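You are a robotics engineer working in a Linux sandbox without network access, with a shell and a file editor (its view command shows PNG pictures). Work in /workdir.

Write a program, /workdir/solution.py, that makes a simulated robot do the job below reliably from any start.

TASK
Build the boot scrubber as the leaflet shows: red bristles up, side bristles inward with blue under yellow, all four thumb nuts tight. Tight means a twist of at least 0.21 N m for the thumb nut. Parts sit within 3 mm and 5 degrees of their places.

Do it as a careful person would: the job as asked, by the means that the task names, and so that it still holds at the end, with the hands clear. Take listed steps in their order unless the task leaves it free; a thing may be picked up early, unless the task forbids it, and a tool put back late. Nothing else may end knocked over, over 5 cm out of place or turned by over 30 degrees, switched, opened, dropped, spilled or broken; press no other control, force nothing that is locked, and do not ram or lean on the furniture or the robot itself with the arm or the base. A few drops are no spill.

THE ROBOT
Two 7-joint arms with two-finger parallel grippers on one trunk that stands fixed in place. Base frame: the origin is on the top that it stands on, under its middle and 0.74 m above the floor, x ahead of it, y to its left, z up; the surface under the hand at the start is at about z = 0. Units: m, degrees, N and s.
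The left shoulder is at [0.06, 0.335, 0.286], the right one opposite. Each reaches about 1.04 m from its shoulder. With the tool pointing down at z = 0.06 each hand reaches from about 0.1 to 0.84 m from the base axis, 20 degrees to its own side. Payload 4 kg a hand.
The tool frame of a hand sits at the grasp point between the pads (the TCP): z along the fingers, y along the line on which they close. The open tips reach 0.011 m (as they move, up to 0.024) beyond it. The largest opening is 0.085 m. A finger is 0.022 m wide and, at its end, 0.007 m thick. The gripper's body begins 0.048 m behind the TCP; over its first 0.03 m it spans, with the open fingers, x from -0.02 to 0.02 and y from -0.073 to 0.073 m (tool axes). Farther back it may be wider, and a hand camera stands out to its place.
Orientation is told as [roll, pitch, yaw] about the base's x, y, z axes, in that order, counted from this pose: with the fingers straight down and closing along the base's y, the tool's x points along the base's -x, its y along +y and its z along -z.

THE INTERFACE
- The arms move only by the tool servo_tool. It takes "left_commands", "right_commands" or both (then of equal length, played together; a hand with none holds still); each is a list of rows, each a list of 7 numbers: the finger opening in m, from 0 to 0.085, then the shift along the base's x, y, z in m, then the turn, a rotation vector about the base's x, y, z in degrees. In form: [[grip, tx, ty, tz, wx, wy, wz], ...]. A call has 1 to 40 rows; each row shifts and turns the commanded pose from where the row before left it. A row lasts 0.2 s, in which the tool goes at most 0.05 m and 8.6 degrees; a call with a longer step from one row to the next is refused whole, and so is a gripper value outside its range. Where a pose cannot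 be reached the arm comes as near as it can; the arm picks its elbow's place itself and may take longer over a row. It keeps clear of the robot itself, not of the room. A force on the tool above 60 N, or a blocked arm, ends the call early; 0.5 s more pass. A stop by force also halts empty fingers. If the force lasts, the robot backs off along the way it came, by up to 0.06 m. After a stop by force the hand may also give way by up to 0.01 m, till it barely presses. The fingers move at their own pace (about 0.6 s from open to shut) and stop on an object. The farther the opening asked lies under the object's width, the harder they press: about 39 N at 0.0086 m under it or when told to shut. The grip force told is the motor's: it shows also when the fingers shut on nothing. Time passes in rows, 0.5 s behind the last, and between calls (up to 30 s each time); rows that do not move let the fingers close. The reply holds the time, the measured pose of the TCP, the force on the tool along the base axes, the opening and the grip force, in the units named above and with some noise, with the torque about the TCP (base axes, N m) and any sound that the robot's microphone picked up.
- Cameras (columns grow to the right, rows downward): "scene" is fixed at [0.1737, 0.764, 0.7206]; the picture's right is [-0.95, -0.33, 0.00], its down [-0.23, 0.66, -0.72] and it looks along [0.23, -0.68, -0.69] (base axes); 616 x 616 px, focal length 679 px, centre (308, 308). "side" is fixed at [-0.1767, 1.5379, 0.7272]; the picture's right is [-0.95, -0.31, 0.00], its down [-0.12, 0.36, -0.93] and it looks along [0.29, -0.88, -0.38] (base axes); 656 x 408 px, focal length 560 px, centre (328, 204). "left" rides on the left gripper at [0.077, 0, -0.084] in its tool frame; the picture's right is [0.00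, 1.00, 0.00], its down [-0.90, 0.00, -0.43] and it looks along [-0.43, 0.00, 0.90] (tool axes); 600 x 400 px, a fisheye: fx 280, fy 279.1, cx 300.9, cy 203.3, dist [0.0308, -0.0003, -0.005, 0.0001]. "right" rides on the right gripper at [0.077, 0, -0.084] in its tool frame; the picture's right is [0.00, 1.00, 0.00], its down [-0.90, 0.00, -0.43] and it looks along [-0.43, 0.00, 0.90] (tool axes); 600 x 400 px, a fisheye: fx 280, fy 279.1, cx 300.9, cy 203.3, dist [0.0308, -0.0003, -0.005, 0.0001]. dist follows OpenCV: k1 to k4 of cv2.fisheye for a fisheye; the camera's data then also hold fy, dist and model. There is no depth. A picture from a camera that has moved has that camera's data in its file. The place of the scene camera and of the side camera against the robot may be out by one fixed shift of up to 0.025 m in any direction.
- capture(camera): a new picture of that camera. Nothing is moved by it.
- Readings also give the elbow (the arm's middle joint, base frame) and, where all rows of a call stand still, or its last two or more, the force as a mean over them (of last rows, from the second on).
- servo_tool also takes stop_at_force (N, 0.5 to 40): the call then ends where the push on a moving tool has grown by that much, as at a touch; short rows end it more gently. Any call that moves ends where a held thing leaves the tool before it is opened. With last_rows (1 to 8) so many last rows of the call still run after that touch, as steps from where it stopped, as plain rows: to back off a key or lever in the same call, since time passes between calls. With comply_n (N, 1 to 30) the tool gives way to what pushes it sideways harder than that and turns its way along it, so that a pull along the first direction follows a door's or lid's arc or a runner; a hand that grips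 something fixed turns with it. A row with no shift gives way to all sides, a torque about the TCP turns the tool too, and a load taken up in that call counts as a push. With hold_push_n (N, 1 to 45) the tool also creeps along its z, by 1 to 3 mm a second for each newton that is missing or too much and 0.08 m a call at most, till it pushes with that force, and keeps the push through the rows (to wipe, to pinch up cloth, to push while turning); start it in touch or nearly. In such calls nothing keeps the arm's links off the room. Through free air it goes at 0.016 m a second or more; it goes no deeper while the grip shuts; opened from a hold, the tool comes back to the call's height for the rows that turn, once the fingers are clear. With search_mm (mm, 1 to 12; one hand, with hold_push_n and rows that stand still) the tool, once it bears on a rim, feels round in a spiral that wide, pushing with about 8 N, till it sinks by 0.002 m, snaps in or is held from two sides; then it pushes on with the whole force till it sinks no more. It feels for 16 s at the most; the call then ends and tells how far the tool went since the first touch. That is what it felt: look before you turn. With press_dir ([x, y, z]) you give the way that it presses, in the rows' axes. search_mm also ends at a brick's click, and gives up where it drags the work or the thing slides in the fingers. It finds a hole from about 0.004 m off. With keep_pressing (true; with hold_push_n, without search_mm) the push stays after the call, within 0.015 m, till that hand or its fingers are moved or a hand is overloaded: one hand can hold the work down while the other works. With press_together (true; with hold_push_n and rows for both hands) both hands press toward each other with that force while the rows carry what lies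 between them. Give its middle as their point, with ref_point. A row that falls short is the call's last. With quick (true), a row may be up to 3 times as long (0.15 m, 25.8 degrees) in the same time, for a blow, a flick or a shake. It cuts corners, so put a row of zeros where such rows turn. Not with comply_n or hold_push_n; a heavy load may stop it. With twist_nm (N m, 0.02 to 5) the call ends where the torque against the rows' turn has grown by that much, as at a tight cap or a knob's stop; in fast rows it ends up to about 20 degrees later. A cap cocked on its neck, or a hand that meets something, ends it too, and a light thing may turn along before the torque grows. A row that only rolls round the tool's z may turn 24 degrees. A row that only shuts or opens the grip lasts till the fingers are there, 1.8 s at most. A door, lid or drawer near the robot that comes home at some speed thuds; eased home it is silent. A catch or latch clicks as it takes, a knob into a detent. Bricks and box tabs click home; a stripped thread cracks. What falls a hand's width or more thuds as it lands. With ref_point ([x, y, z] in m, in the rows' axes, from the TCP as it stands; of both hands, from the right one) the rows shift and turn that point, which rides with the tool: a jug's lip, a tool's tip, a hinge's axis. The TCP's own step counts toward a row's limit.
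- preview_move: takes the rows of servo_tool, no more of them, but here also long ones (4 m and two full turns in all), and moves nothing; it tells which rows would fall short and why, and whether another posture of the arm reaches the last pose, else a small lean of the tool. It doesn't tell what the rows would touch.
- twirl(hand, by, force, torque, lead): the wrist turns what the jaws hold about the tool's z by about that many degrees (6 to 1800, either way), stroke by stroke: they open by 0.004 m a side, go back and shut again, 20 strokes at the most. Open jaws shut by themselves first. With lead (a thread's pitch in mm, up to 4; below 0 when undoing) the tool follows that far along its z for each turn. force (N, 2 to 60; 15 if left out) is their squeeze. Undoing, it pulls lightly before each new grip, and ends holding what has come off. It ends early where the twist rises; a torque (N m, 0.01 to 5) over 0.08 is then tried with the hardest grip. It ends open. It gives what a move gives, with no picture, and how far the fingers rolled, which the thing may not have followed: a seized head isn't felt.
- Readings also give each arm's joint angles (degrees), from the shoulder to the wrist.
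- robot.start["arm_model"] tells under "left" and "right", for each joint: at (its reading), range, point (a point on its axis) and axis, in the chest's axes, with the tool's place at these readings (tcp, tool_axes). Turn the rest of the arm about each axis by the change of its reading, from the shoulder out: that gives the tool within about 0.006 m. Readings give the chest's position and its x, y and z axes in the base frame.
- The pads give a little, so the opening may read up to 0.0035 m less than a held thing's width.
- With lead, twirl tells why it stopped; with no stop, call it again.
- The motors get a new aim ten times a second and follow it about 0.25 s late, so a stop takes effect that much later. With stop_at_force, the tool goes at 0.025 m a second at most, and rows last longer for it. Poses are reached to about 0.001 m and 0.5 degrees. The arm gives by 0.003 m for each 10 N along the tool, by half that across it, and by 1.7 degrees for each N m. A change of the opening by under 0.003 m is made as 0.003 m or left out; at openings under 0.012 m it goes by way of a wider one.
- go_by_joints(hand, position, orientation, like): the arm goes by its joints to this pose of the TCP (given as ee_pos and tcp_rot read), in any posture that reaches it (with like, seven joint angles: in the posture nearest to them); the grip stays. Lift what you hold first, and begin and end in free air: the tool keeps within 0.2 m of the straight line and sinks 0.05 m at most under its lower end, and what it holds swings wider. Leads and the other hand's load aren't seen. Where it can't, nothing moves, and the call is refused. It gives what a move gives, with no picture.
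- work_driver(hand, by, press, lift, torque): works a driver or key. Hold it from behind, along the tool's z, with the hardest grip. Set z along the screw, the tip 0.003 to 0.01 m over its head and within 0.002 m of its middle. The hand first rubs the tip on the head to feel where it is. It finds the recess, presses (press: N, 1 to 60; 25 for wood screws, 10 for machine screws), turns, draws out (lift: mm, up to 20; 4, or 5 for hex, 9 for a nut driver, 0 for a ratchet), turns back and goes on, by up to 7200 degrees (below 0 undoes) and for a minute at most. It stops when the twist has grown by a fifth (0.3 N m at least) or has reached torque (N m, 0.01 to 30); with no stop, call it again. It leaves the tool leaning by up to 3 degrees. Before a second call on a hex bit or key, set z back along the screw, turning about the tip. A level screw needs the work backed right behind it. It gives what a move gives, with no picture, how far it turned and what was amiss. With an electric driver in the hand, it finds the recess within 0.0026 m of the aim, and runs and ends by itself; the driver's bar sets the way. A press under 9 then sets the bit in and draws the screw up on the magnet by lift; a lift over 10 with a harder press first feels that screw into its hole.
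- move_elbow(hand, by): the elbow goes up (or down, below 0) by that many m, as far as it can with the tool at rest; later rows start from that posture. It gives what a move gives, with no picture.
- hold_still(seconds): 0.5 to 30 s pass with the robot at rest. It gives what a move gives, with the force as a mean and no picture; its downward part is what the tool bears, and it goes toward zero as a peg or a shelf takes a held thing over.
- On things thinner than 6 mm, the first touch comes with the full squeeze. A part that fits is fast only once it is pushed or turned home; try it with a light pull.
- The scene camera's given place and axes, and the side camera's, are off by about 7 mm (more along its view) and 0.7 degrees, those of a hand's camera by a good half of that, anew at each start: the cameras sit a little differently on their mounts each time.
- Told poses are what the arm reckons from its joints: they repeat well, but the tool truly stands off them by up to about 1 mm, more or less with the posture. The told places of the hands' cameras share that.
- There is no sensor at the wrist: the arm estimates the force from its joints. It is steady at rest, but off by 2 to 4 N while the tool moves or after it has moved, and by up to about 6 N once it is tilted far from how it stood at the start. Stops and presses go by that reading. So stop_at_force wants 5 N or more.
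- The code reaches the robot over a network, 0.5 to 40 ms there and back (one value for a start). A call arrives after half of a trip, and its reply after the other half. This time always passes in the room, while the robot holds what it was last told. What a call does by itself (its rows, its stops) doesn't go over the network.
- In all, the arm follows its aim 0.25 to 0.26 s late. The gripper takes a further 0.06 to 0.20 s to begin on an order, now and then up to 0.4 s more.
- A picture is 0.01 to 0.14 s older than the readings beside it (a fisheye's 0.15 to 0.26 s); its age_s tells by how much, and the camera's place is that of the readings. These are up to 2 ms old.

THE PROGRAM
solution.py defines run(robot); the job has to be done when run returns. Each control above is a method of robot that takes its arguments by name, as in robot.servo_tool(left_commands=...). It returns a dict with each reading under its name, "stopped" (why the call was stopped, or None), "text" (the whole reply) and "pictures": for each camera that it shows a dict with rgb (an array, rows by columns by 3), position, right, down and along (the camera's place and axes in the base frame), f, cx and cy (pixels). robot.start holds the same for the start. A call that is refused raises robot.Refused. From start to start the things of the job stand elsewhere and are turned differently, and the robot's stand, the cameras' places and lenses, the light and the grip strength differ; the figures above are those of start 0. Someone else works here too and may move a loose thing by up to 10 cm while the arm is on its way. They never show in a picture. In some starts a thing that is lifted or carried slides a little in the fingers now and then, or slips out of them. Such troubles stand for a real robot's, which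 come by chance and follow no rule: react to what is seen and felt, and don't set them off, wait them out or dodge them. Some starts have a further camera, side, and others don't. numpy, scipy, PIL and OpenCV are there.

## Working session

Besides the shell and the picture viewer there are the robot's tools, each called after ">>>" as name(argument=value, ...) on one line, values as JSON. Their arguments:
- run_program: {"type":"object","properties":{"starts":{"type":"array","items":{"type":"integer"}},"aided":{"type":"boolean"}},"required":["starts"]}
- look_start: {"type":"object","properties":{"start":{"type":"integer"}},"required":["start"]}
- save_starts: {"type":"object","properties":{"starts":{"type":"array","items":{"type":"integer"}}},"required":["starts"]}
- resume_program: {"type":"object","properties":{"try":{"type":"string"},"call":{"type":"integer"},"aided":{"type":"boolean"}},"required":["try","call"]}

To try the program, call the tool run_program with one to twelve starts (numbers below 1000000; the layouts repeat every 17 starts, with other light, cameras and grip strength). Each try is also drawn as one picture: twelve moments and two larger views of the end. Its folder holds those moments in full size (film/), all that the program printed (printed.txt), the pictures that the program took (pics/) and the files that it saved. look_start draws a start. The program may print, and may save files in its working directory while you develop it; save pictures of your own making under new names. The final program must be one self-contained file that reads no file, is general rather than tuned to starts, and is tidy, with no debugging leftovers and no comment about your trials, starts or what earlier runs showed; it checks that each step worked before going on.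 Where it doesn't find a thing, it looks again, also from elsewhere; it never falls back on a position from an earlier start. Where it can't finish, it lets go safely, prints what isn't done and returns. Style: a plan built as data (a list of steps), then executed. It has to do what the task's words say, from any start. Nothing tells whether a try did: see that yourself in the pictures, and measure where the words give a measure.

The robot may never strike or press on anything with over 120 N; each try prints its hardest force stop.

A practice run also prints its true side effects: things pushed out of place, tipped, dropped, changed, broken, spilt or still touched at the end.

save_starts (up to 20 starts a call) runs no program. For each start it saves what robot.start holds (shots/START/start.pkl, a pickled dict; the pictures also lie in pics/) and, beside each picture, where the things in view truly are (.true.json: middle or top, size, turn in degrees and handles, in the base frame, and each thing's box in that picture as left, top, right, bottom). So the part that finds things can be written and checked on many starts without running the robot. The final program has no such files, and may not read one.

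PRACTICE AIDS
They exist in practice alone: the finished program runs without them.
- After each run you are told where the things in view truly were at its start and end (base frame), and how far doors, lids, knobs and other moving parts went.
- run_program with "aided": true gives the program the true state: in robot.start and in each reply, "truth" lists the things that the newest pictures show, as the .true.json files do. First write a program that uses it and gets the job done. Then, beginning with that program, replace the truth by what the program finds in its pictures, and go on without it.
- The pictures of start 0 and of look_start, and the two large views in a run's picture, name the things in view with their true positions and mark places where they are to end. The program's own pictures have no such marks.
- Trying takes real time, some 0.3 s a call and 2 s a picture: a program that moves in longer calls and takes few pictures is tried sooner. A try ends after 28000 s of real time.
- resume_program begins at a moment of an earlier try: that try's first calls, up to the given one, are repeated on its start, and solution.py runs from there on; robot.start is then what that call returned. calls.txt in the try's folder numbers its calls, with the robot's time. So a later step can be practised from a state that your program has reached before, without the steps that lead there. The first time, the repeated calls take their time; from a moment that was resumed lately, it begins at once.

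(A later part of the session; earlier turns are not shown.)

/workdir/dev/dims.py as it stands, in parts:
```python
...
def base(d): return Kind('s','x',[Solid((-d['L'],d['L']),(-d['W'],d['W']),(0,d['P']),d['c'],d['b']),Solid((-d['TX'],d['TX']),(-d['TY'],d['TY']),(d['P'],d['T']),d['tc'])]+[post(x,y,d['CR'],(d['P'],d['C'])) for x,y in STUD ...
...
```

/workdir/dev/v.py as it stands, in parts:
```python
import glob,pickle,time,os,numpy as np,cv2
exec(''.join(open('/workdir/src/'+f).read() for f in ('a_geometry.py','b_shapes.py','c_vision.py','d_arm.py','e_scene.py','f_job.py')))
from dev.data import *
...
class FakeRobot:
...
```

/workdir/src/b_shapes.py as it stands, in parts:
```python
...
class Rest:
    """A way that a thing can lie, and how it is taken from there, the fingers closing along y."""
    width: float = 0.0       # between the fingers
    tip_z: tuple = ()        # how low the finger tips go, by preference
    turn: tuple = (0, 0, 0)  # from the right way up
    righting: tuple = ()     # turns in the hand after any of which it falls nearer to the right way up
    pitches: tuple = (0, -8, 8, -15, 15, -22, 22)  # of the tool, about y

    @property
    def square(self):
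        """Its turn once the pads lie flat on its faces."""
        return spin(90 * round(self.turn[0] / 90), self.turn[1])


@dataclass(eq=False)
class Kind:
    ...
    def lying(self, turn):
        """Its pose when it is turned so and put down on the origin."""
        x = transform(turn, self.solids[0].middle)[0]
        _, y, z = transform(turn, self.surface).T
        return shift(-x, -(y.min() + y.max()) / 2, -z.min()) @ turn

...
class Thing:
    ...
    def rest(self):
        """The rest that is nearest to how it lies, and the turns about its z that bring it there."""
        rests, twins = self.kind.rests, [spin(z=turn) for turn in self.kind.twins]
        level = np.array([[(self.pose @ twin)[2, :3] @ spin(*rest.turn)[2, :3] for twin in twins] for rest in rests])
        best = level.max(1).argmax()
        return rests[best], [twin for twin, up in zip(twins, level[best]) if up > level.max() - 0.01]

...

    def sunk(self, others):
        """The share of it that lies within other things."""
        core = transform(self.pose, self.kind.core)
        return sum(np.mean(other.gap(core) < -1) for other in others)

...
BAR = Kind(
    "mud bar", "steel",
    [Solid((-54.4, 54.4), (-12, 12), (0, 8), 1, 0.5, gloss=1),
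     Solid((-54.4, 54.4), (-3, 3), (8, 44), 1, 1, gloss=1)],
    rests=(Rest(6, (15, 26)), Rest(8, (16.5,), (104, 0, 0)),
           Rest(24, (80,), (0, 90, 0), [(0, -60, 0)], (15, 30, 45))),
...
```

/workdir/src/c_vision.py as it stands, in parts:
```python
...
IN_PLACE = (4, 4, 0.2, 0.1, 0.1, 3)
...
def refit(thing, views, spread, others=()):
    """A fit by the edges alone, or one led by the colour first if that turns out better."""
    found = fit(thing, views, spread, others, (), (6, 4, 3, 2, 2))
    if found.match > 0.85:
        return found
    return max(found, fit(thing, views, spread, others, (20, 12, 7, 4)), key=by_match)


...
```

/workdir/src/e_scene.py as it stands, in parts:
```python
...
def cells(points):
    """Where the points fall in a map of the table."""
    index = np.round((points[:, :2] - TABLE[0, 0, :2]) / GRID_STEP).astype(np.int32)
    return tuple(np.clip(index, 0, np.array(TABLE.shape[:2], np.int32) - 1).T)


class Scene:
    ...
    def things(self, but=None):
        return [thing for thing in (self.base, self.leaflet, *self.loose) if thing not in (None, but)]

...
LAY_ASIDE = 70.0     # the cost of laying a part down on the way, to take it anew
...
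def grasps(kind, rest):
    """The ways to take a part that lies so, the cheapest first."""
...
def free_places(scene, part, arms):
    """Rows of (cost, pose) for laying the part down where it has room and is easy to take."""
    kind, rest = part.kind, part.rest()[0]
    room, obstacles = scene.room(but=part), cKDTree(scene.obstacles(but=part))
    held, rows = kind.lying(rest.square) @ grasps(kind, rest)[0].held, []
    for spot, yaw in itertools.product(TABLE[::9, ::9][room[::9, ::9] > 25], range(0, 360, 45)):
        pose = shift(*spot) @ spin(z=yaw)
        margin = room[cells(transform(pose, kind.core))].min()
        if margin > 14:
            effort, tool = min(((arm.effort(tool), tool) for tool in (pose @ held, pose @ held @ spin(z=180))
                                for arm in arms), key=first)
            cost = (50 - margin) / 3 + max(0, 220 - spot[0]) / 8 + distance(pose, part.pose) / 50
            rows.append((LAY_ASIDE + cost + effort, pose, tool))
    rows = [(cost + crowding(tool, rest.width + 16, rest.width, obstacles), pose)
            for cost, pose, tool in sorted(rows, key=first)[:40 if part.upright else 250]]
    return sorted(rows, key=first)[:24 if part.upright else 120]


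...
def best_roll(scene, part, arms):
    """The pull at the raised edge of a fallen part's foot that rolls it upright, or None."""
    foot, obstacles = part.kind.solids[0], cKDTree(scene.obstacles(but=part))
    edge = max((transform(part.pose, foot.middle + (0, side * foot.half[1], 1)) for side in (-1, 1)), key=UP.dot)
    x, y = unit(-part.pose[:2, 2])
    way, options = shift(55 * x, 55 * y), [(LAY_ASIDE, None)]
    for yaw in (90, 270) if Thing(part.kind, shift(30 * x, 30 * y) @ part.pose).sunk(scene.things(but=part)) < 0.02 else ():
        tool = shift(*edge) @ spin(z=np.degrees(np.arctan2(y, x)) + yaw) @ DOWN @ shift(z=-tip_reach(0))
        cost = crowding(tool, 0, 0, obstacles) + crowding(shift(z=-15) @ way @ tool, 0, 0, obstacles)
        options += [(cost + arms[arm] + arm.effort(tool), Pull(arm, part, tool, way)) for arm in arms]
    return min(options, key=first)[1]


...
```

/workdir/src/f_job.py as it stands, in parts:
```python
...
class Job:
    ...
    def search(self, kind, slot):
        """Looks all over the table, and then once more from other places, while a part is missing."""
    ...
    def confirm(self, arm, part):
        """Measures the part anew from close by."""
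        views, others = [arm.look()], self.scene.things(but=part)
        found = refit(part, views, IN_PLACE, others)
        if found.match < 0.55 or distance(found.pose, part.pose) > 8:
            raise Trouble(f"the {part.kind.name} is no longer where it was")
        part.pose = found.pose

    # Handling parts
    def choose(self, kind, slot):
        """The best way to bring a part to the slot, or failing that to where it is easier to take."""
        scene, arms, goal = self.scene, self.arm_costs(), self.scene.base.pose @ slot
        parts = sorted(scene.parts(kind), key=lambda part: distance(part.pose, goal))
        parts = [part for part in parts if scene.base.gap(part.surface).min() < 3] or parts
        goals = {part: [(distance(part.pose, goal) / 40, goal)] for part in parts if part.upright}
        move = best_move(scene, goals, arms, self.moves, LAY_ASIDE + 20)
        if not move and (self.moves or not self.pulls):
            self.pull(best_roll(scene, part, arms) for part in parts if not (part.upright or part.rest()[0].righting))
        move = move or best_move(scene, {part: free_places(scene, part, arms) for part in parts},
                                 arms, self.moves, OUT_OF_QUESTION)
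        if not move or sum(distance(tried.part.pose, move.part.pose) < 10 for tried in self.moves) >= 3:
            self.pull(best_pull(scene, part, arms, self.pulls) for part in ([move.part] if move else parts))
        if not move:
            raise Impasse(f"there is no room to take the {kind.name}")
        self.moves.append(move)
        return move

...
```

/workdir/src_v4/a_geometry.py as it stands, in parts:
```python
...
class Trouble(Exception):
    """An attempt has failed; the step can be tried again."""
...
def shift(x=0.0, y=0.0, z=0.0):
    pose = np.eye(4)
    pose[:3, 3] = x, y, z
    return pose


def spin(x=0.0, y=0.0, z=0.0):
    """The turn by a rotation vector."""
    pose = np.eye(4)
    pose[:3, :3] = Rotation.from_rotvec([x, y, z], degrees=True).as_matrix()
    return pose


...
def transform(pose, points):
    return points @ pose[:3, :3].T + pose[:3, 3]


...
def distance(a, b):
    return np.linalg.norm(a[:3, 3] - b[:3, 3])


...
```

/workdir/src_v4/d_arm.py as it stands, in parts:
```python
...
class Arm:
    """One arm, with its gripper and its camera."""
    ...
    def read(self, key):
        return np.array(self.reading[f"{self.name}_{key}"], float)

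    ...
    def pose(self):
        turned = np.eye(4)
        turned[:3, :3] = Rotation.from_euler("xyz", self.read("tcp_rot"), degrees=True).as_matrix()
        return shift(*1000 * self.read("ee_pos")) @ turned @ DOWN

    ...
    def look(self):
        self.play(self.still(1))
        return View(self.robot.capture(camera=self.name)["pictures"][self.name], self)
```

```bash
cd /workdir && python3 - <<'EOF'
from dev.ed import *
sub('b_shapes.py','''    def sunk(self, others):''','''    @property
    def to_be_rolled(self):
        """Whether it has fallen over and can't be righted in the hand."""
        return not (self.upright or self.rest()[0].righting)

    def sunk(self, others):''')
sub('f_job.py','''for part in parts if not (part.upright or part.rest()[0].righting))''','''for part in parts if part.to_be_rolled)''')
sub('e_scene.py','''    held, rows = kind.lying(rest.square) @ grasps(kind, rest)[0].held, []
''','''    held, rows = kind.lying(rest.square) @ grasps(kind, rest)[0].held, []
    needed = np.vstack([kind.core + (0, y, 0) for y in ((-10, 15, 40) if part.to_be_rolled else (0,))])
''')
sub('e_scene.py','''room[cells(transform(pose, kind.core))].min()''','''room[cells(transform(pose, needed))].min()''')
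sub('f_job.py','''        """Measures the part anew from close by."""
        views, others = [arm.look()], self.scene.things(but=part)
        found = refit(part, views, IN_PLACE, others)
        if found.match < 0.55 or distance(found.pose, part.pose) > 8:
            raise Trouble(f"the {part.kind.name} is no longer where it was")
        part.pose = found.pose
''','''        """Measures the part anew from close by, unless the fingers hide it."""
        found = refit(part, [arm.look()], IN_PLACE, self.scene.things(but=part))
        if found.match > 0.55 and distance(found.pose, part.pose) < 8:
            part.pose = found.pose
        elif found.shown:
            raise Trouble(f"the {part.kind.name} is no longer where it was")
''')
sub('e_scene.py','''    way, options = shift(55 * x, 55 * y), [(LAY_ASIDE, None)]
    for yaw in (90, 270) if Thing(part.kind, shift(30 * x, 30 * y) @ part.pose).sunk(scene.things(but=part)) < 0.02 else ():
''','''    if Thing(part.kind, shift(30 * x, 30 * y) @ part.pose).sunk(scene.things(but=part)) > 0.02:
        return None
    way, options = shift(55 * x, 55 * y), [(LAY_ASIDE, None)]
    for yaw in (90, 270):
''')
EOF
grep -h "refit.* sup ./0" runs/021_*/log.txt runs/022_*/log.txt | cut -c1-100 | sed 's/  */ /g' | head -12
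cat > dev/t14.py <<'EOF'
from dev.cases import *
# in every layout: where would a fallen bar be laid, and can it be rolled there?
for d in sorted(glob.glob('runs/022_*'))+[f'runs/021_start{s}' for s in (115,116,117,118)]:
    d=d[5:]; L=open(f'runs/{d}/log.txt').read(); n=int(re.search(r'refit mud bar v(\d+)',L)[1]); v=lv(d,n); sc=v.scene
    sc.table=np.unpackbits(v.d['table'])[:sc.table.size].reshape(sc.table.shape)
    sc.loose=[p for p in sc.loose if p.kind is not BAR]
    arms={Arm(FakeRobot(v.d['reading']),h):0 for h in ('left','right')}
    part=Thing(BAR,sc.base.pose@shift(20,-92,8)@BAR.lying(spin(x=104))); sc.loose.append(part)
    part.pose=shift(400,-170)@spin(z=90)@BAR.lying(spin(x=104))
    P=free_places(sc,part,arms); ok=0
    for c,p in P[:8]:
        part.pose=p@BAR.lying(spin(x=104)); ok+=best_roll(sc,part,arms) is not None
    print(d,len(P),f'cost {P[0][0]:.0f}',P[0][1][:2,3],'rollable',ok,'/ 8')
EOF
python3 -W ignore -m dev.t14
```

```text
[1437 374 t685.6] refit mud bar v67 m 0.40 sup 0/0 d 2.6 err [1.6 2. 0.8] tilt 84/85
[1539 419 t745.4] refit mud bar v72 m 0.30 sup 0/0 d 1.2 err [-2.3 -1. 0.7] tilt 87/85
[1626 464 t800.5] refit mud bar v77 m 0.00 sup 0/0 d 0.0 err [-0.1 -0.2 -0.5] tilt 85/85
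022_start85 110 cost 75 [ 472. -184.] rollable 8 / 8
022_start86 88 cost 73 [ 436. -184.] rollable 8 / 8
022_start87 78 cost 73 [ 400. -184.] rollable 8 / 8
022_start88 91 cost 72 [ 436. -220.] rollable 8 / 8
022_start89 70 cost 75 [ 400. -148.] rollable 6 / 8
022_start90 116 cost 72 [ 436. -184.] rollable 8 / 8
022_start91 61 cost 79 [400. 248.] rollable 8 / 8
022_start92 44 cost 74 [ 400. -148.] rollable 7 / 8
022_start93 83 cost 72 [ 400. -184.] rollable 8 / 8
022_start94 71 cost 73 [ 400. -184.] rollable 8 / 8
022_start95 100 cost 79 [508. 248.] rollable 8 / 8
022_start96 93 cost 73 [ 436. -184.] rollable 8 / 8
021_start115 105 cost 73 [ 400. -184.] rollable 8 / 8
021_start116 70 cost 73 [ 400. -148.] rollable 7 / 8
021_start117 95 cost 78 [ 472. -220.] rollable 8 / 8
021_start118 72 cost 72 [ 436. -184.] rollable 8 / 8
```

```bash
cd /workdir && ./mk.sh && wc solution.py && ls src && cat mk.sh
```

```text
1607 solution.py
 1607  9617 77614 solution.py
a_geometry.py
b_shapes.py
c_vision.py
d_arm.py
e_scene.py
f_job.py
g_gather.py
x_bar.py
x_elbow.py
y_drop.py
y_early.py
y_offset.py
z_dev.py
#!/bin/bash
cd /workdir/src; cat a_geometry.py b_shapes.py c_vision.py d_arm.py e_scene.py f_job.py "$@" > ../solution.py; cd ..; python3 -m py_compile solution.py && wc -l solution.py
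```

```bash
cd /workdir && sed -n 1,520p solution.py
```

```text
"""Builds the boot scrubber in the order of its leaflet.

Every part is found with the hand cameras by fitting its outline to the pictures.  Lengths are
in millimetres and angles in degrees; a pose is a 4 x 4 matrix, in the robot's base frame unless
something else is said.
"""
import contextlib
import itertools
from dataclasses import dataclass, field, replace
from functools import cached_property, lru_cache, partial

import cv2
import numpy as np
from scipy.spatial import cKDTree
from scipy.spatial.transform import Rotation


class Trouble(Exception):
    """An attempt has failed; the step can be tried again."""


class Impasse(Exception):
    """The job can't be carried on."""


# ---------------------------------------------------------------------------------------- poses

UP = np.array([0.0, 0.0, 1.0])
DOWN = np.diag([-1.0, 1.0, -1.0, 1.0])  # the tool with its fingers straight down, at yaw 0


def shift(x=0.0, y=0.0, z=0.0):
    pose = np.eye(4)
    pose[:3, 3] = x, y, z
    return pose


def spin(x=0.0, y=0.0, z=0.0):
    """The turn by a rotation vector."""
    pose = np.eye(4)
    pose[:3, :3] = Rotation.from_rotvec([x, y, z], degrees=True).as_matrix()
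    return pose


def rotation_vector(pose):
    return Rotation.from_matrix(pose[:3, :3]).as_rotvec(degrees=True)


def inverse(pose):
    return np.linalg.inv(pose)


def transform(pose, points):
    return points @ pose[:3, :3].T + pose[:3, 3]


def unit(vectors):
    return vectors / (np.linalg.norm(vectors, axis=-1, keepdims=True) + 1e-9)


def wrap(angle):
    return (angle + 180) % 360 - 180


def yaw_of(pose):
    return np.degrees(np.arctan2(-pose[0, 1], pose[1, 1]))


def lean_of(pose):
    return np.degrees(np.arccos(min(1.0, abs(pose[2, 2]))))


def distance(a, b):
    return np.linalg.norm(a[:3, 3] - b[:3, 3])


def angle(a, b):
    return np.linalg.norm(rotation_vector(inverse(a) @ b))


def at_height(pose, z):
    return shift(z=z - pose[2, 3]) @ pose


# --------------------------------------------------------------------------------------- shapes

class Solid:
    """An upright prism over a rectangle with round corners; its rims are rounded by `bevel`."""

    def __init__(self, x, y, z, corner=0.0, bevel=0.0, sharp=True, gloss=0.15):
        self.low, self.high = np.sort(np.array([x, y, z], float), axis=1).T
        self.middle, self.half = (self.low + self.high) / 2, (self.high - self.low) / 2
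        self.corner, self.bevel = corner, bevel
        self.sharp = sharp  # False where the edges are of no use for measuring, as of bristles
        self.gloss = gloss  # a side seen more flatly than this (a sine) only mirrors what it stands on

    def gap(self, points):
        """The distance of each point from the solid, below zero inside it."""
        over = np.abs(points - self.middle) - self.half
        side = over[:, :2] + self.corner
        side = np.hypot(*np.maximum(side, 0).T) + np.minimum(side.max(1), 0) - self.corner
        return (np.hypot(np.maximum(side, 0), np.maximum(over[:, 2], 0))
                + np.minimum(np.maximum(side, over[:, 2]), 0))

    def hides(self, eye, points, margin):
        """Which of the points lie behind the solid's box, grown by the margin."""
        sight = eye - points + 1e-9
        a, b = (self.low - margin - points) / sight, (self.high + margin - points) / sight
        enter, leave = np.minimum(a, b).max(1), np.maximum(a, b).min(1)
        return (enter < leave) & (leave > 0) & (enter < 1)

    @cached_property
    def surface(self):
        """Points all over the solid, at most 5 mm apart."""
        axes = [np.linspace(-h, h, int(np.ceil(h / 2.5)) + 1) for h in self.half]
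        grid = np.stack(np.meshgrid(*axes), -1).reshape(-1, 3)
        grid = grid[(np.abs(grid) > self.half - 1e-6).any(1)]
        core = np.clip(grid[:, :2], self.corner - self.half[:2], self.half[:2] - self.corner)
        out = grid[:, :2] - core
        grid[:, :2] = core + unit(out) * np.minimum(np.hypot(*out.T), self.corner)[:, None]
        return grid + self.middle

    @cached_property
    def rim(self):
        """Points round the solid's outline in plan, and the outward direction at each."""
        core, places, outs = self.half[:2] - self.corner, [], []
        for quarter, signs in enumerate([(1, 1), (-1, 1), (-1, -1), (1, -1)]):
            count = int(np.ceil(np.sqrt(1.8 * self.corner)))
            turns = np.pi / 2 * (quarter + (np.arange(count) + 0.5) / max(count, 1))
            along = 1 - quarter % 2
            count = int(2.1 * np.sqrt(abs(core[along])))
            edge = np.tile(core * signs, (count, 1))
            edge[:, along] *= (2 * np.arange(count) + 1) / max(count, 1) - 1
            turns = np.r_[np.full(count, np.pi / 2 * quarter), turns]
            places.append(np.vstack([edge, np.tile(core * signs, (len(turns) - count, 1))]))
            outs.append(np.c_[np.cos(turns), np.sin(turns)])
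        outs = np.pad(np.vstack(outs), ((0, 0), (0, 1)))
        return np.pad(np.vstack(places) + self.middle[:2], ((0, 0), (0, 1))) + self.corner * outs, outs

    def edges(self, eye):
        """Rows of (point, tangent, outward direction, 1 on the outline or 0 on a crease)."""
        rows = []
        places, outs = self.rim
        tangents = np.cross(UP, outs)
        for z, cap in ((self.high[2], UP), (self.low[2], -UP)):
            core = places + z * UP - self.bevel * (outs + cap)
            sight = eye - core
            side, face = (unit(sight) * outs).sum(1) > self.gloss, sight @ cap > 0
            across = unit(np.cross(tangents, sight))
            across *= np.sign((across * (outs + cap)).sum(1))[:, None]
            points = core + self.bevel * np.where((side != face)[:, None], across, unit(outs + cap))
            rows.append(np.c_[points, tangents, across, side != face][side | face])
        heights = np.arange(self.low[2] + self.bevel + 1.5, self.high[2] - self.bevel - 1,
                            np.sqrt(self.half[2]))
        for signs, hand in itertools.product(itertools.product((-1, 1), repeat=2), (-1, 1)):
            core = self.middle[:2] + (self.half[:2] - self.corner) * signs
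            x, y = eye[:2] - core
            turn = np.arctan2(y, x) + hand * np.arccos(min(1.0, self.corner / np.hypot(x, y)))
            out = np.array([np.cos(turn), np.sin(turn)])
            if (out * signs > 0).all():
                rows += [[[*(core + self.corner * out), z, *UP, *out, 0, 1]] for z in heights]
        return np.vstack(rows)

    def mouth(self, eye):
        """The same for a hollow of this shape: its rim on the side that faces the eye."""
        places, outs = self.rim
        points = places + (self.high if eye[2] > self.middle[2] else self.low)[2] * UP
        tangents = np.cross(UP, outs)
        return np.c_[points, tangents, unit(np.cross(tangents, eye - points)), np.zeros(len(points))]


def post(x, y, radius, z, bevel=0.0):
    return Solid((x - radius, x + radius), (y - radius, y + radius), z, radius, bevel)


@dataclass(eq=False)
class Rest:
    """A way that a thing can lie, and how it is taken from there, the fingers closing along y."""
    width: float = 0.0       # between the fingers
    tip_z: tuple = ()        # how low the finger tips go, by preference
    turn: tuple = (0, 0, 0)  # from the right way up
    righting: tuple = ()     # turns in the hand after any of which it falls nearer to the right way up
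    pitches: tuple = (0, -8, 8, -15, 15, -22, 22)  # of the tool, about y

    @property
    def square(self):
        """Its turn once the pads lie flat on its faces."""
        return spin(90 * round(self.turn[0] / 90), self.turn[1])


@dataclass(eq=False)
class Kind:
    """A kind of thing, in its own frame: x along it, z up from the face that it stands on."""
    name: str
    colour: str
    solids: list
    hollows: list = field(default_factory=list)  # holes and pockets
    rests: tuple = (Rest(),)                     # the first is the right way up
    coloured: int = 2                            # how many of the solids have its colour
    twins: tuple = (0, 180)                      # turns about z that leave it the same
    grip_x: tuple = (0,)                         # where along it the fingers may close
    tint: float = 1.0                            # how much of it shows its own colour

    @cached_property
    def surface(self):
        points = np.vstack([solid.surface for solid in self.solids])
        for hollow in self.hollows:
            points = points[hollow.gap(points) > 1e-6]
        return points

    @cached_property
    def core(self):
        """Some points within its coloured solids."""
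        points = np.vstack([s.middle + 0.8 * (s.surface - s.middle) for s in self.solids[:self.coloured]])
        return points[::1 + len(points) // 300]

    def lying(self, turn):
        """Its pose when it is turned so and put down on the origin."""
        x = transform(turn, self.solids[0].middle)[0]
        _, y, z = transform(turn, self.surface).T
        return shift(-x, -(y.min() + y.max()) / 2, -z.min()) @ turn

    def carrying(self, part, pose):
        """This kind with a part on it, at a pose that is square with its own frame."""
        added = [Solid(*transform(pose, np.array([s.low, s.high])).T, s.corner, sharp=False)
                 for s in part.solids]
        hollows = [h for h in self.hollows if added[0].gap(h.middle[None])[0] > 0]
        return replace(self, solids=self.solids + added, hollows=hollows)


@dataclass(eq=False)
class Thing:
    kind: Kind
    pose: np.ndarray
    match: float = 1.0  # the part of its edges that lay where its pose puts them
    shown: int = 0      # how many views should show it
    support: int = 0    # how many of those agree with its pose

    @property
    def surface(self):
        return transform(self.pose, self.kind.surface)

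    def gap(self, points):
        local = transform(inverse(self.pose), points)
        solid = np.min([solid.gap(local) for solid in self.kind.solids], axis=0)
        return np.max([solid] + [-hollow.gap(local) for hollow in self.kind.hollows], axis=0)

    def rest(self):
        """The rest that is nearest to how it lies, and the turns about its z that bring it there."""
        rests, twins = self.kind.rests, [spin(z=turn) for turn in self.kind.twins]
        level = np.array([[(self.pose @ twin)[2, :3] @ spin(*rest.turn)[2, :3] for twin in twins] for rest in rests])
        best = level.max(1).argmax()
        return rests[best], [twin for twin, up in zip(twins, level[best]) if up > level.max() - 0.01]

    @property
    def upright(self):
        return self.rest()[0] is self.kind.rests[0]

    @property
    def to_be_rolled(self):
        """Whether it has fallen over and can't be righted in the hand."""
        return not (self.upright or self.rest()[0].righting)

    def sunk(self, others):
        """The share of it that lies within other things."""
        core = transform(self.pose, self.kind.core)
        return sum(np.mean(other.gap(core) < -1) for other in others)

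    def headroom(self, others):
        """How far it is from what could bear it; below zero if it has sunk into that."""
        points = self.surface
        return min([points[:, 2].min()] + [other.gap(points).min() for other in others if other.kind is not LEAFLET])

    def misfit(self, pose):
        """By how many mm and degrees it is off this pose, whichever way round it may go."""
        return distance(self.pose, pose), min(angle(self.pose @ spin(z=t), pose) for t in self.kind.twins)


STUD_X, STUD_Y, STUD_TOP = 72.0, 93.0, 141.4
STUDS = [(x, y) for y in (-STUD_Y, STUD_Y) for x in (-STUD_X, STUD_X)]
POCKET_FLOOR, TRAY_TOP, COLLAR_TOP = 11.0, 19.8, 48.0
BRUSH_POCKETS, BAR_POCKET = (93.0, 23.0, -47.0), -108.0
THREAD_START, THREAD_PITCH, NUT_SEAT = 131.6, 1.25, 124.0

BASE = Kind(
    "base", "green",
    [Solid((-135, 135), (-120, 120), (0, 8.2), 16, 1.5),
     Solid((-129.3, 129.3), (-63.8, 63.8), (8.2, TRAY_TOP), 1)]
    + [post(x, y, 10.8, (8.2, COLLAR_TOP)) for x, y in STUDS]
    + [post(x, y, 3.8, (COLLAR_TOP, STUD_TOP), 0.9) for x, y in STUDS],
    [Solid((x - 20.9, x + 20.9), (-50.9, 50.9), (POCKET_FLOOR, TRAY_TOP)) for x in BRUSH_POCKETS]
    + [Solid((BAR_POCKET - 12.9, BAR_POCKET + 12.9), (-55.9, 55.9), (POCKET_FLOOR, TRAY_TOP))],
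    coloured=1, twins=(0,))
ROLL_BACK, ROLL_OVER = [(-50, 0, 0)], [(-50, 0, 0), (50, 0, 0)]
RED = Kind(
    "red brush", "red",
    [Solid((-50, 50), (-20, 20), (0, 18), 4, 0.6), Solid((-46, 46), (-17, 17), (18, 39), sharp=False)],
    rests=(Rest(40, (11.5,)), Rest(39, (21,), (90, 0, 0), ROLL_BACK), Rest(40, (22,), (180, 0, 0), ROLL_OVER),
           Rest(40, (70,), (0, 90, 0), [(0, -60, 0)], (15, 30, 45))),
    grip_x=(0, -10, 10, -20, 20))
BAR = Kind(
    "mud bar", "steel",
    [Solid((-54.4, 54.4), (-12, 12), (0, 8), 1, 0.5, gloss=1),
     Solid((-54.4, 54.4), (-3, 3), (8, 44), 1, 1, gloss=1)],
    rests=(Rest(6, (15, 26)), Rest(8, (16.5,), (104, 0, 0)),
           Rest(24, (80,), (0, 90, 0), [(0, -60, 0)], (15, 30, 45))),
    grip_x=(0, -12, 12, -24, 24), tint=0.7)
BLUE, YELLOW = (Kind(
    colour + " brush", colour,
    [Solid((-90, 90), (-15, 15), (0, 32), 4.5, 0.9), Solid((-55, 55), (15, 37), (4, 28), sharp=False)],
    [post(x, 0, 5, (0, 32)) for x in (-STUD_X, STUD_X)],
    (Rest(52, (8, 17)), Rest(32, (17,), (90, 0, 0), [(-56, 0, 0)]), Rest(32, (26,), (-90, 0, 0), [(50, 0, 0)])),
    twins=(0,), grip_x=(0, -12, 12, -24, 24, -36, 36))
    for colour in ("blue", "yellow"))
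RAIL = Kind(
    "rail", "green",
    [Solid((-90, 90), (-14, 14), (0, 12), 4.4, 1)],
    [post(x, 0, 5, (0, 12)) for x in (-STUD_X, STUD_X)],
    (Rest(28, (2.2, 5)), Rest(12, (16,), (90, 0, 0), ROLL_BACK)),
    grip_x=(0, -12, 12, -24, 24, -36, 36))
NUT_WIDTH = 30.4
NUT = Kind(
    "thumb nut", "dark",
    [post(0, 0, 14.9, (6.2, 15.6), 0.3), post(0, 0, 8.8, (0, 6.2))],
    [post(0, 0, 4, (0, 15.6))],
    (Rest(NUT_WIDTH, (2.5, 6)),
     Rest(NUT_WIDTH, (5,), (0, 45, 0), [(0, -45, 0)], (15, 22, 30)),
     Rest(NUT_WIDTH, (6,), (0, 90, 0), [(0, -70, 0)], (22, 35, 50)),
     Rest(NUT_WIDTH, (2,), (0, 180, 0), [(0, -90, 0)], (40, 45, 50))),
    twins=tuple(range(0, 360, 20)))
LEAFLET = Kind(
    "leaflet", "white",
    [Solid((0, 322), (-210, 210), (-2, 0)), Solid((5, 280), (-205, 205), (-60, -5), sharp=False)],
    coloured=1, twins=(0,))
LEAFLET_SLOPE = spin(y=-60)
WALL = Kind("wall", "white", [Solid((0, 0.1), (-600, 600), (0, 360))])
COLUMNS = Thing(Kind("arm columns", "white", [post(60, y, 50, (0, 330)) for y in (-335, 335)]), shift())
PARTS = {RED: 3, BAR: 1, BLUE: 2, YELLOW: 2, RAIL: 2, NUT: 4}


def tip_reach(opening):
    """How far the finger tips reach beyond the tool's point."""
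    return np.interp(opening, [0, 15, 28, 40, 60, 85], [24.4, 24.5, 23.9, 22.8, 19.0, 11.0])


@lru_cache(maxsize=256)
def finger_solids(opening):
    """The two fingers and their links in the tool's frame, each drawn out backward."""
    tip, inner = tip_reach(opening), opening / 2
    sections = [(11, 7, 0), (11, 14, 6), (20, min(36, 77 - inner), 40), (20, min(50, 77 - inner), 65)]
    return [Solid((-half, half), (side * inner, side * (inner + thick)), (-300, tip - behind))
            for side in (-1, 1) for half, thick, behind in sections]


HAND_BODY = [
    Solid((-20, 20), (-40, 40), (-300, -50)), post(0, 0, 42, (-300, -98)),
    Solid((38, 100), (-14, 14), (-300, -82)), Solid((-55, -30), (-20, 20), (-300, -82)),
    Solid((0, 78), (-46, 46), (-300, -145)), post(0, 0, 75, (-425, -240))]


def hand_clearance(tool, opening, points, enough):
    """The least distance between the hand at this pose and the points, up to what is enough."""
    local, least = transform(inverse(tool), points), enough
    local = local[(np.abs(local[:, :2] - (22, 0)) < 78 + enough).all(1) & (local[:, 2] < 25 + enough)]
    for solid in finger_solids(opening) + HAND_BODY:
        near = local[(np.abs(local - solid.middle) < solid.half + least).all(1)]
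        least = solid.gap(near).min(initial=least)
    return least


def lowest(tool, opening):
    """The height of the hand's lowest point."""
    up = tool[2, :3]
    return tool[2, 3] + min(up @ s.middle - np.abs(up) @ s.half for s in finger_solids(opening) + HAND_BODY)


# --------------------------------------------------------------------------------------- seeing

CAMERA = shift(77, 0, -84.5) @ spin(y=-25.46) @ spin(z=90)  # a hand's camera in its tool's frame
GRID_STEP = 4.0
TABLE = np.stack(np.meshgrid(np.arange(40, 720, GRID_STEP), np.arange(-580, 640, GRID_STEP), [0.0],
                             indexing="ij"), -1)[:, :, 0]

# How far a pose may be from its first guess: along x, y and z, and turned about them.
ON_TABLE = (50, 50, 0.5, 0.2, 0.2, 30)
ANY_WAY = (50, 50, 15, 15, 15, 30)
PROPPED = (10, 10, 0.5, 5, 5, 5)
IN_PLACE = (4, 4, 0.2, 0.1, 0.1, 3)
IN_FINGERS = (0.7, 0.4, 1.5, 0.3, 1, 0.3)
NUDGES = [nudge for s in (-1, 1) for nudge in (shift(x=7 * s), shift(y=6 * s), shift(z=6 * s), spin(x=18 * s))]
CREDIBLE, CERTAIN = 0.62, 0.85  # levels of credit for a thing that has been found


def ramp(values, start, end):
    return np.clip((values - start) / (end - start), 0, 1)


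def sample(image, pixels):
    pixels = pixels.astype(np.float32)
    return cv2.remap(image, pixels[..., 0], pixels[..., 1], cv2.INTER_LINEAR)


class View:
    """A picture of a hand's fisheye camera."""

    def __init__(self, picture, arm):
        self.lens, self.arm = picture, arm
        self.tool, self.fingers = arm.pose, finger_solids(arm.width) + HAND_BODY[:1]
        self.image = cv2.GaussianBlur(picture["rgb"].astype(np.float32), (0, 0), 0.6)

    @property
    def camera(self):
        return self.tool @ CAMERA @ self.arm.mount

    def project(self, points):
        x, y, z = np.moveaxis(transform(inverse(self.camera), points), -1, 0)
        radius = np.hypot(x, y) + 1e-9
        theta = np.minimum(np.arctan2(radius, z), 1.5)
        scale = theta * np.polyval([*self.lens["dist"][::-1], 1], theta ** 2) / radius
        return np.stack([self.lens["cx"] + self.lens["f"] * scale * x,
                         self.lens["cy"] + self.lens["fy"] * scale * y], -1)

    def sees(self, points, others=()):
        """Which points are in the picture, and hidden neither by the fingers nor by other things."""
        height, width = self.image.shape[:2]
        offset = self.project(points) - (width / 2, height / 2)
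        seen = (np.abs(offset[:, 1]) < height / 2 - 5) & (np.hypot(*offset.T) < width / 2 - 6)
        for pose, solids in [(self.tool, self.fingers)] + [(t.pose, t.kind.solids) for t in others]:
            back = inverse(pose)
            eye, local = transform(back, self.camera[:3, 3]), transform(back, points[seen])
            seen[seen] = ~np.any([solid.hides(eye, local, 1.0) for solid in solids], axis=0)
        return seen

    @cached_property
    def tones(self):
        """The logarithms of the picture's colours, against those of the table's wood."""
        logs = np.log(cv2.GaussianBlur(self.image, (0, 0), 0.7) + 6)
        spots = TABLE[::3, ::3].reshape(-1, 3)
        wood = sample(logs, self.project(spots[self.sees(spots)])[None])[0]
        wood = wood[np.abs(wood[:, 0] - wood[:, 2] - 0.35) < 0.25]
        return logs - np.median(wood[wood[:, 1] >= np.median(wood[:, 1])], axis=0)

    @cached_property
    def colours(self):
        """For each colour a map from 0 to 1."""
        red, green, blue = np.moveaxis(self.tones, -1, 0)
        a, b, light = red - green, blue - green, self.tones.max(2)
        plain = ramp(b, 0.5, 0.35) * ramp(b, -0.2, -0.08) * ramp(a, -0.3, -0.18) * ramp(a, 0.25, 0.1)
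        grey = plain * ramp(b - a, 0.04, 0.14)
        return {"red": ramp(a, 0.25, 0.55),
                "yellow": ramp(b, -0.25, -0.55) * ramp(a, 0.45, 0.3),
                "blue": ramp(b, 0.3, 0.5) * ramp(a, -0.1, -0.25),
                "green": ramp(a - 0.5 * b, -0.08, -0.22) * ramp(b, 0.2, 0.1),
                "dark": grey * ramp(light, -0.3, -0.55),
                "steel": grey * ramp(light, -1.4, -1.0),
                "plain": plain * ramp(light, -1.5, -1.2),
                "white": ramp(b - a, -0.15, 0.15)}

    def single_out_steel(self, things):
        """Steel mirrors what is round it, so it is told by standing out from the things or the table behind it."""
        behind, shades = np.zeros(self.image.shape[:2], np.uint8), np.exp(self.tones / 2)
        solids = [transform(thing.pose, solid.surface) for thing in things for solid in thing.kind.solids]
        for number, points in enumerate(sorted(solids, key=lambda points: points[:, 2].max()), 1):
            cv2.fillConvexPoly(behind, cv2.convexHull(np.round(self.project(points)).astype(np.int32)), number)
        light, window = np.minimum(self.tones[..., 1], 0), np.ones((55, 55))
        wood = cv2.erode(np.where(behind, 0, cv2.dilate(np.where(behind, -9, light), window)), window)
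        odd = np.maximum(self.colours["steel"], ramp(wood - light, 0.28, 0.5))
        for number in np.unique(behind)[1:]:
            off = shades[behind == number] - np.median(shades[behind == number], axis=0)
            odd[behind == number] = ramp(np.abs(off).max(1) + np.ptp(off, axis=1), 0.1, 0.22)
        self.colours["steel"] = odd * self.colours["plain"]


def above(thing, views):
    """The views that are taken from above the thing, rather than from far to one side of it."""
    sights = [(view.camera - thing.pose)[:3, 3] for view in views]
    return [view for view, (x, y, z) in zip(views, sights) if np.hypot(x, y) < 1.3 * z]


def edge_points(thing, view, others, by_colour):
    """The thing's edges that the view shows: points, tangents, outward directions (base frame)."""
    kind, eye = thing.kind, transform(inverse(thing.pose), view.camera[:3, 3])
    rows = []
    for solid in kind.solids[:kind.coloured] if by_colour else [s for s in kind.solids if s.sharp]:
        edges = solid.edges(eye)
        ends = edges[:, :3] + 0.4 * edges[:, 6:9]
        if by_colour:
            ends, edges = (ends + 2 * (ends - eye))[edges[:, 9] > 0], edges[edges[:, 9] > 0]
        hidden = [other.hides(eye, ends, -0.3 if other.sharp else 1.0)
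                  for other in kind.solids if other is not solid]
        rows.append(edges[~np.any(hidden + [np.zeros(len(edges))], axis=0)])
    for hollow in () if by_colour else kind.hollows:
        edges = hollow.mouth(eye)
        rows.append(edges[~np.any([s.hides(eye, edges[:, :3], -0.3) for s in kind.solids], axis=0)])
    rows = np.vstack(rows)
    points = transform(thing.pose, rows[:, :3])
    seen = view.sees(points, others)
    turned = thing.pose[:3, :3].T
    return points[seen], rows[seen, 3:6] @ turned, rows[seen, 6:9] @ turned, seen.sum() / max(1, len(seen))


@dataclass
class Edges:
    """Where a view shows the edges of a thing, against where they were expected."""
    points: np.ndarray   # in the base frame
    slopes: np.ndarray   # pixels outward for each mm that a point moves
    offsets: np.ndarray  # pixels outward
    expected: int        # how many were looked for
    share: float         # how much of the thing's edges is in sight

    def jacobian(self, frame):
        """The change of the offsets with a shift and a turn of the points in this frame."""
        points, slopes = transform(inverse(frame), self.points), self.slopes @ frame[:3, :3]
        return np.c_[slopes, np.radians(np.cross(points, slopes))]

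    def hits(self, frame, step):
        """How many lie within a pixel or 0.7 mm of their places after this step."""
        left = np.abs(self.offsets - self.jacobian(frame) @ step)
        return np.sum(left < np.maximum(1.0, 0.7 * np.linalg.norm(self.slopes, axis=1)))
```

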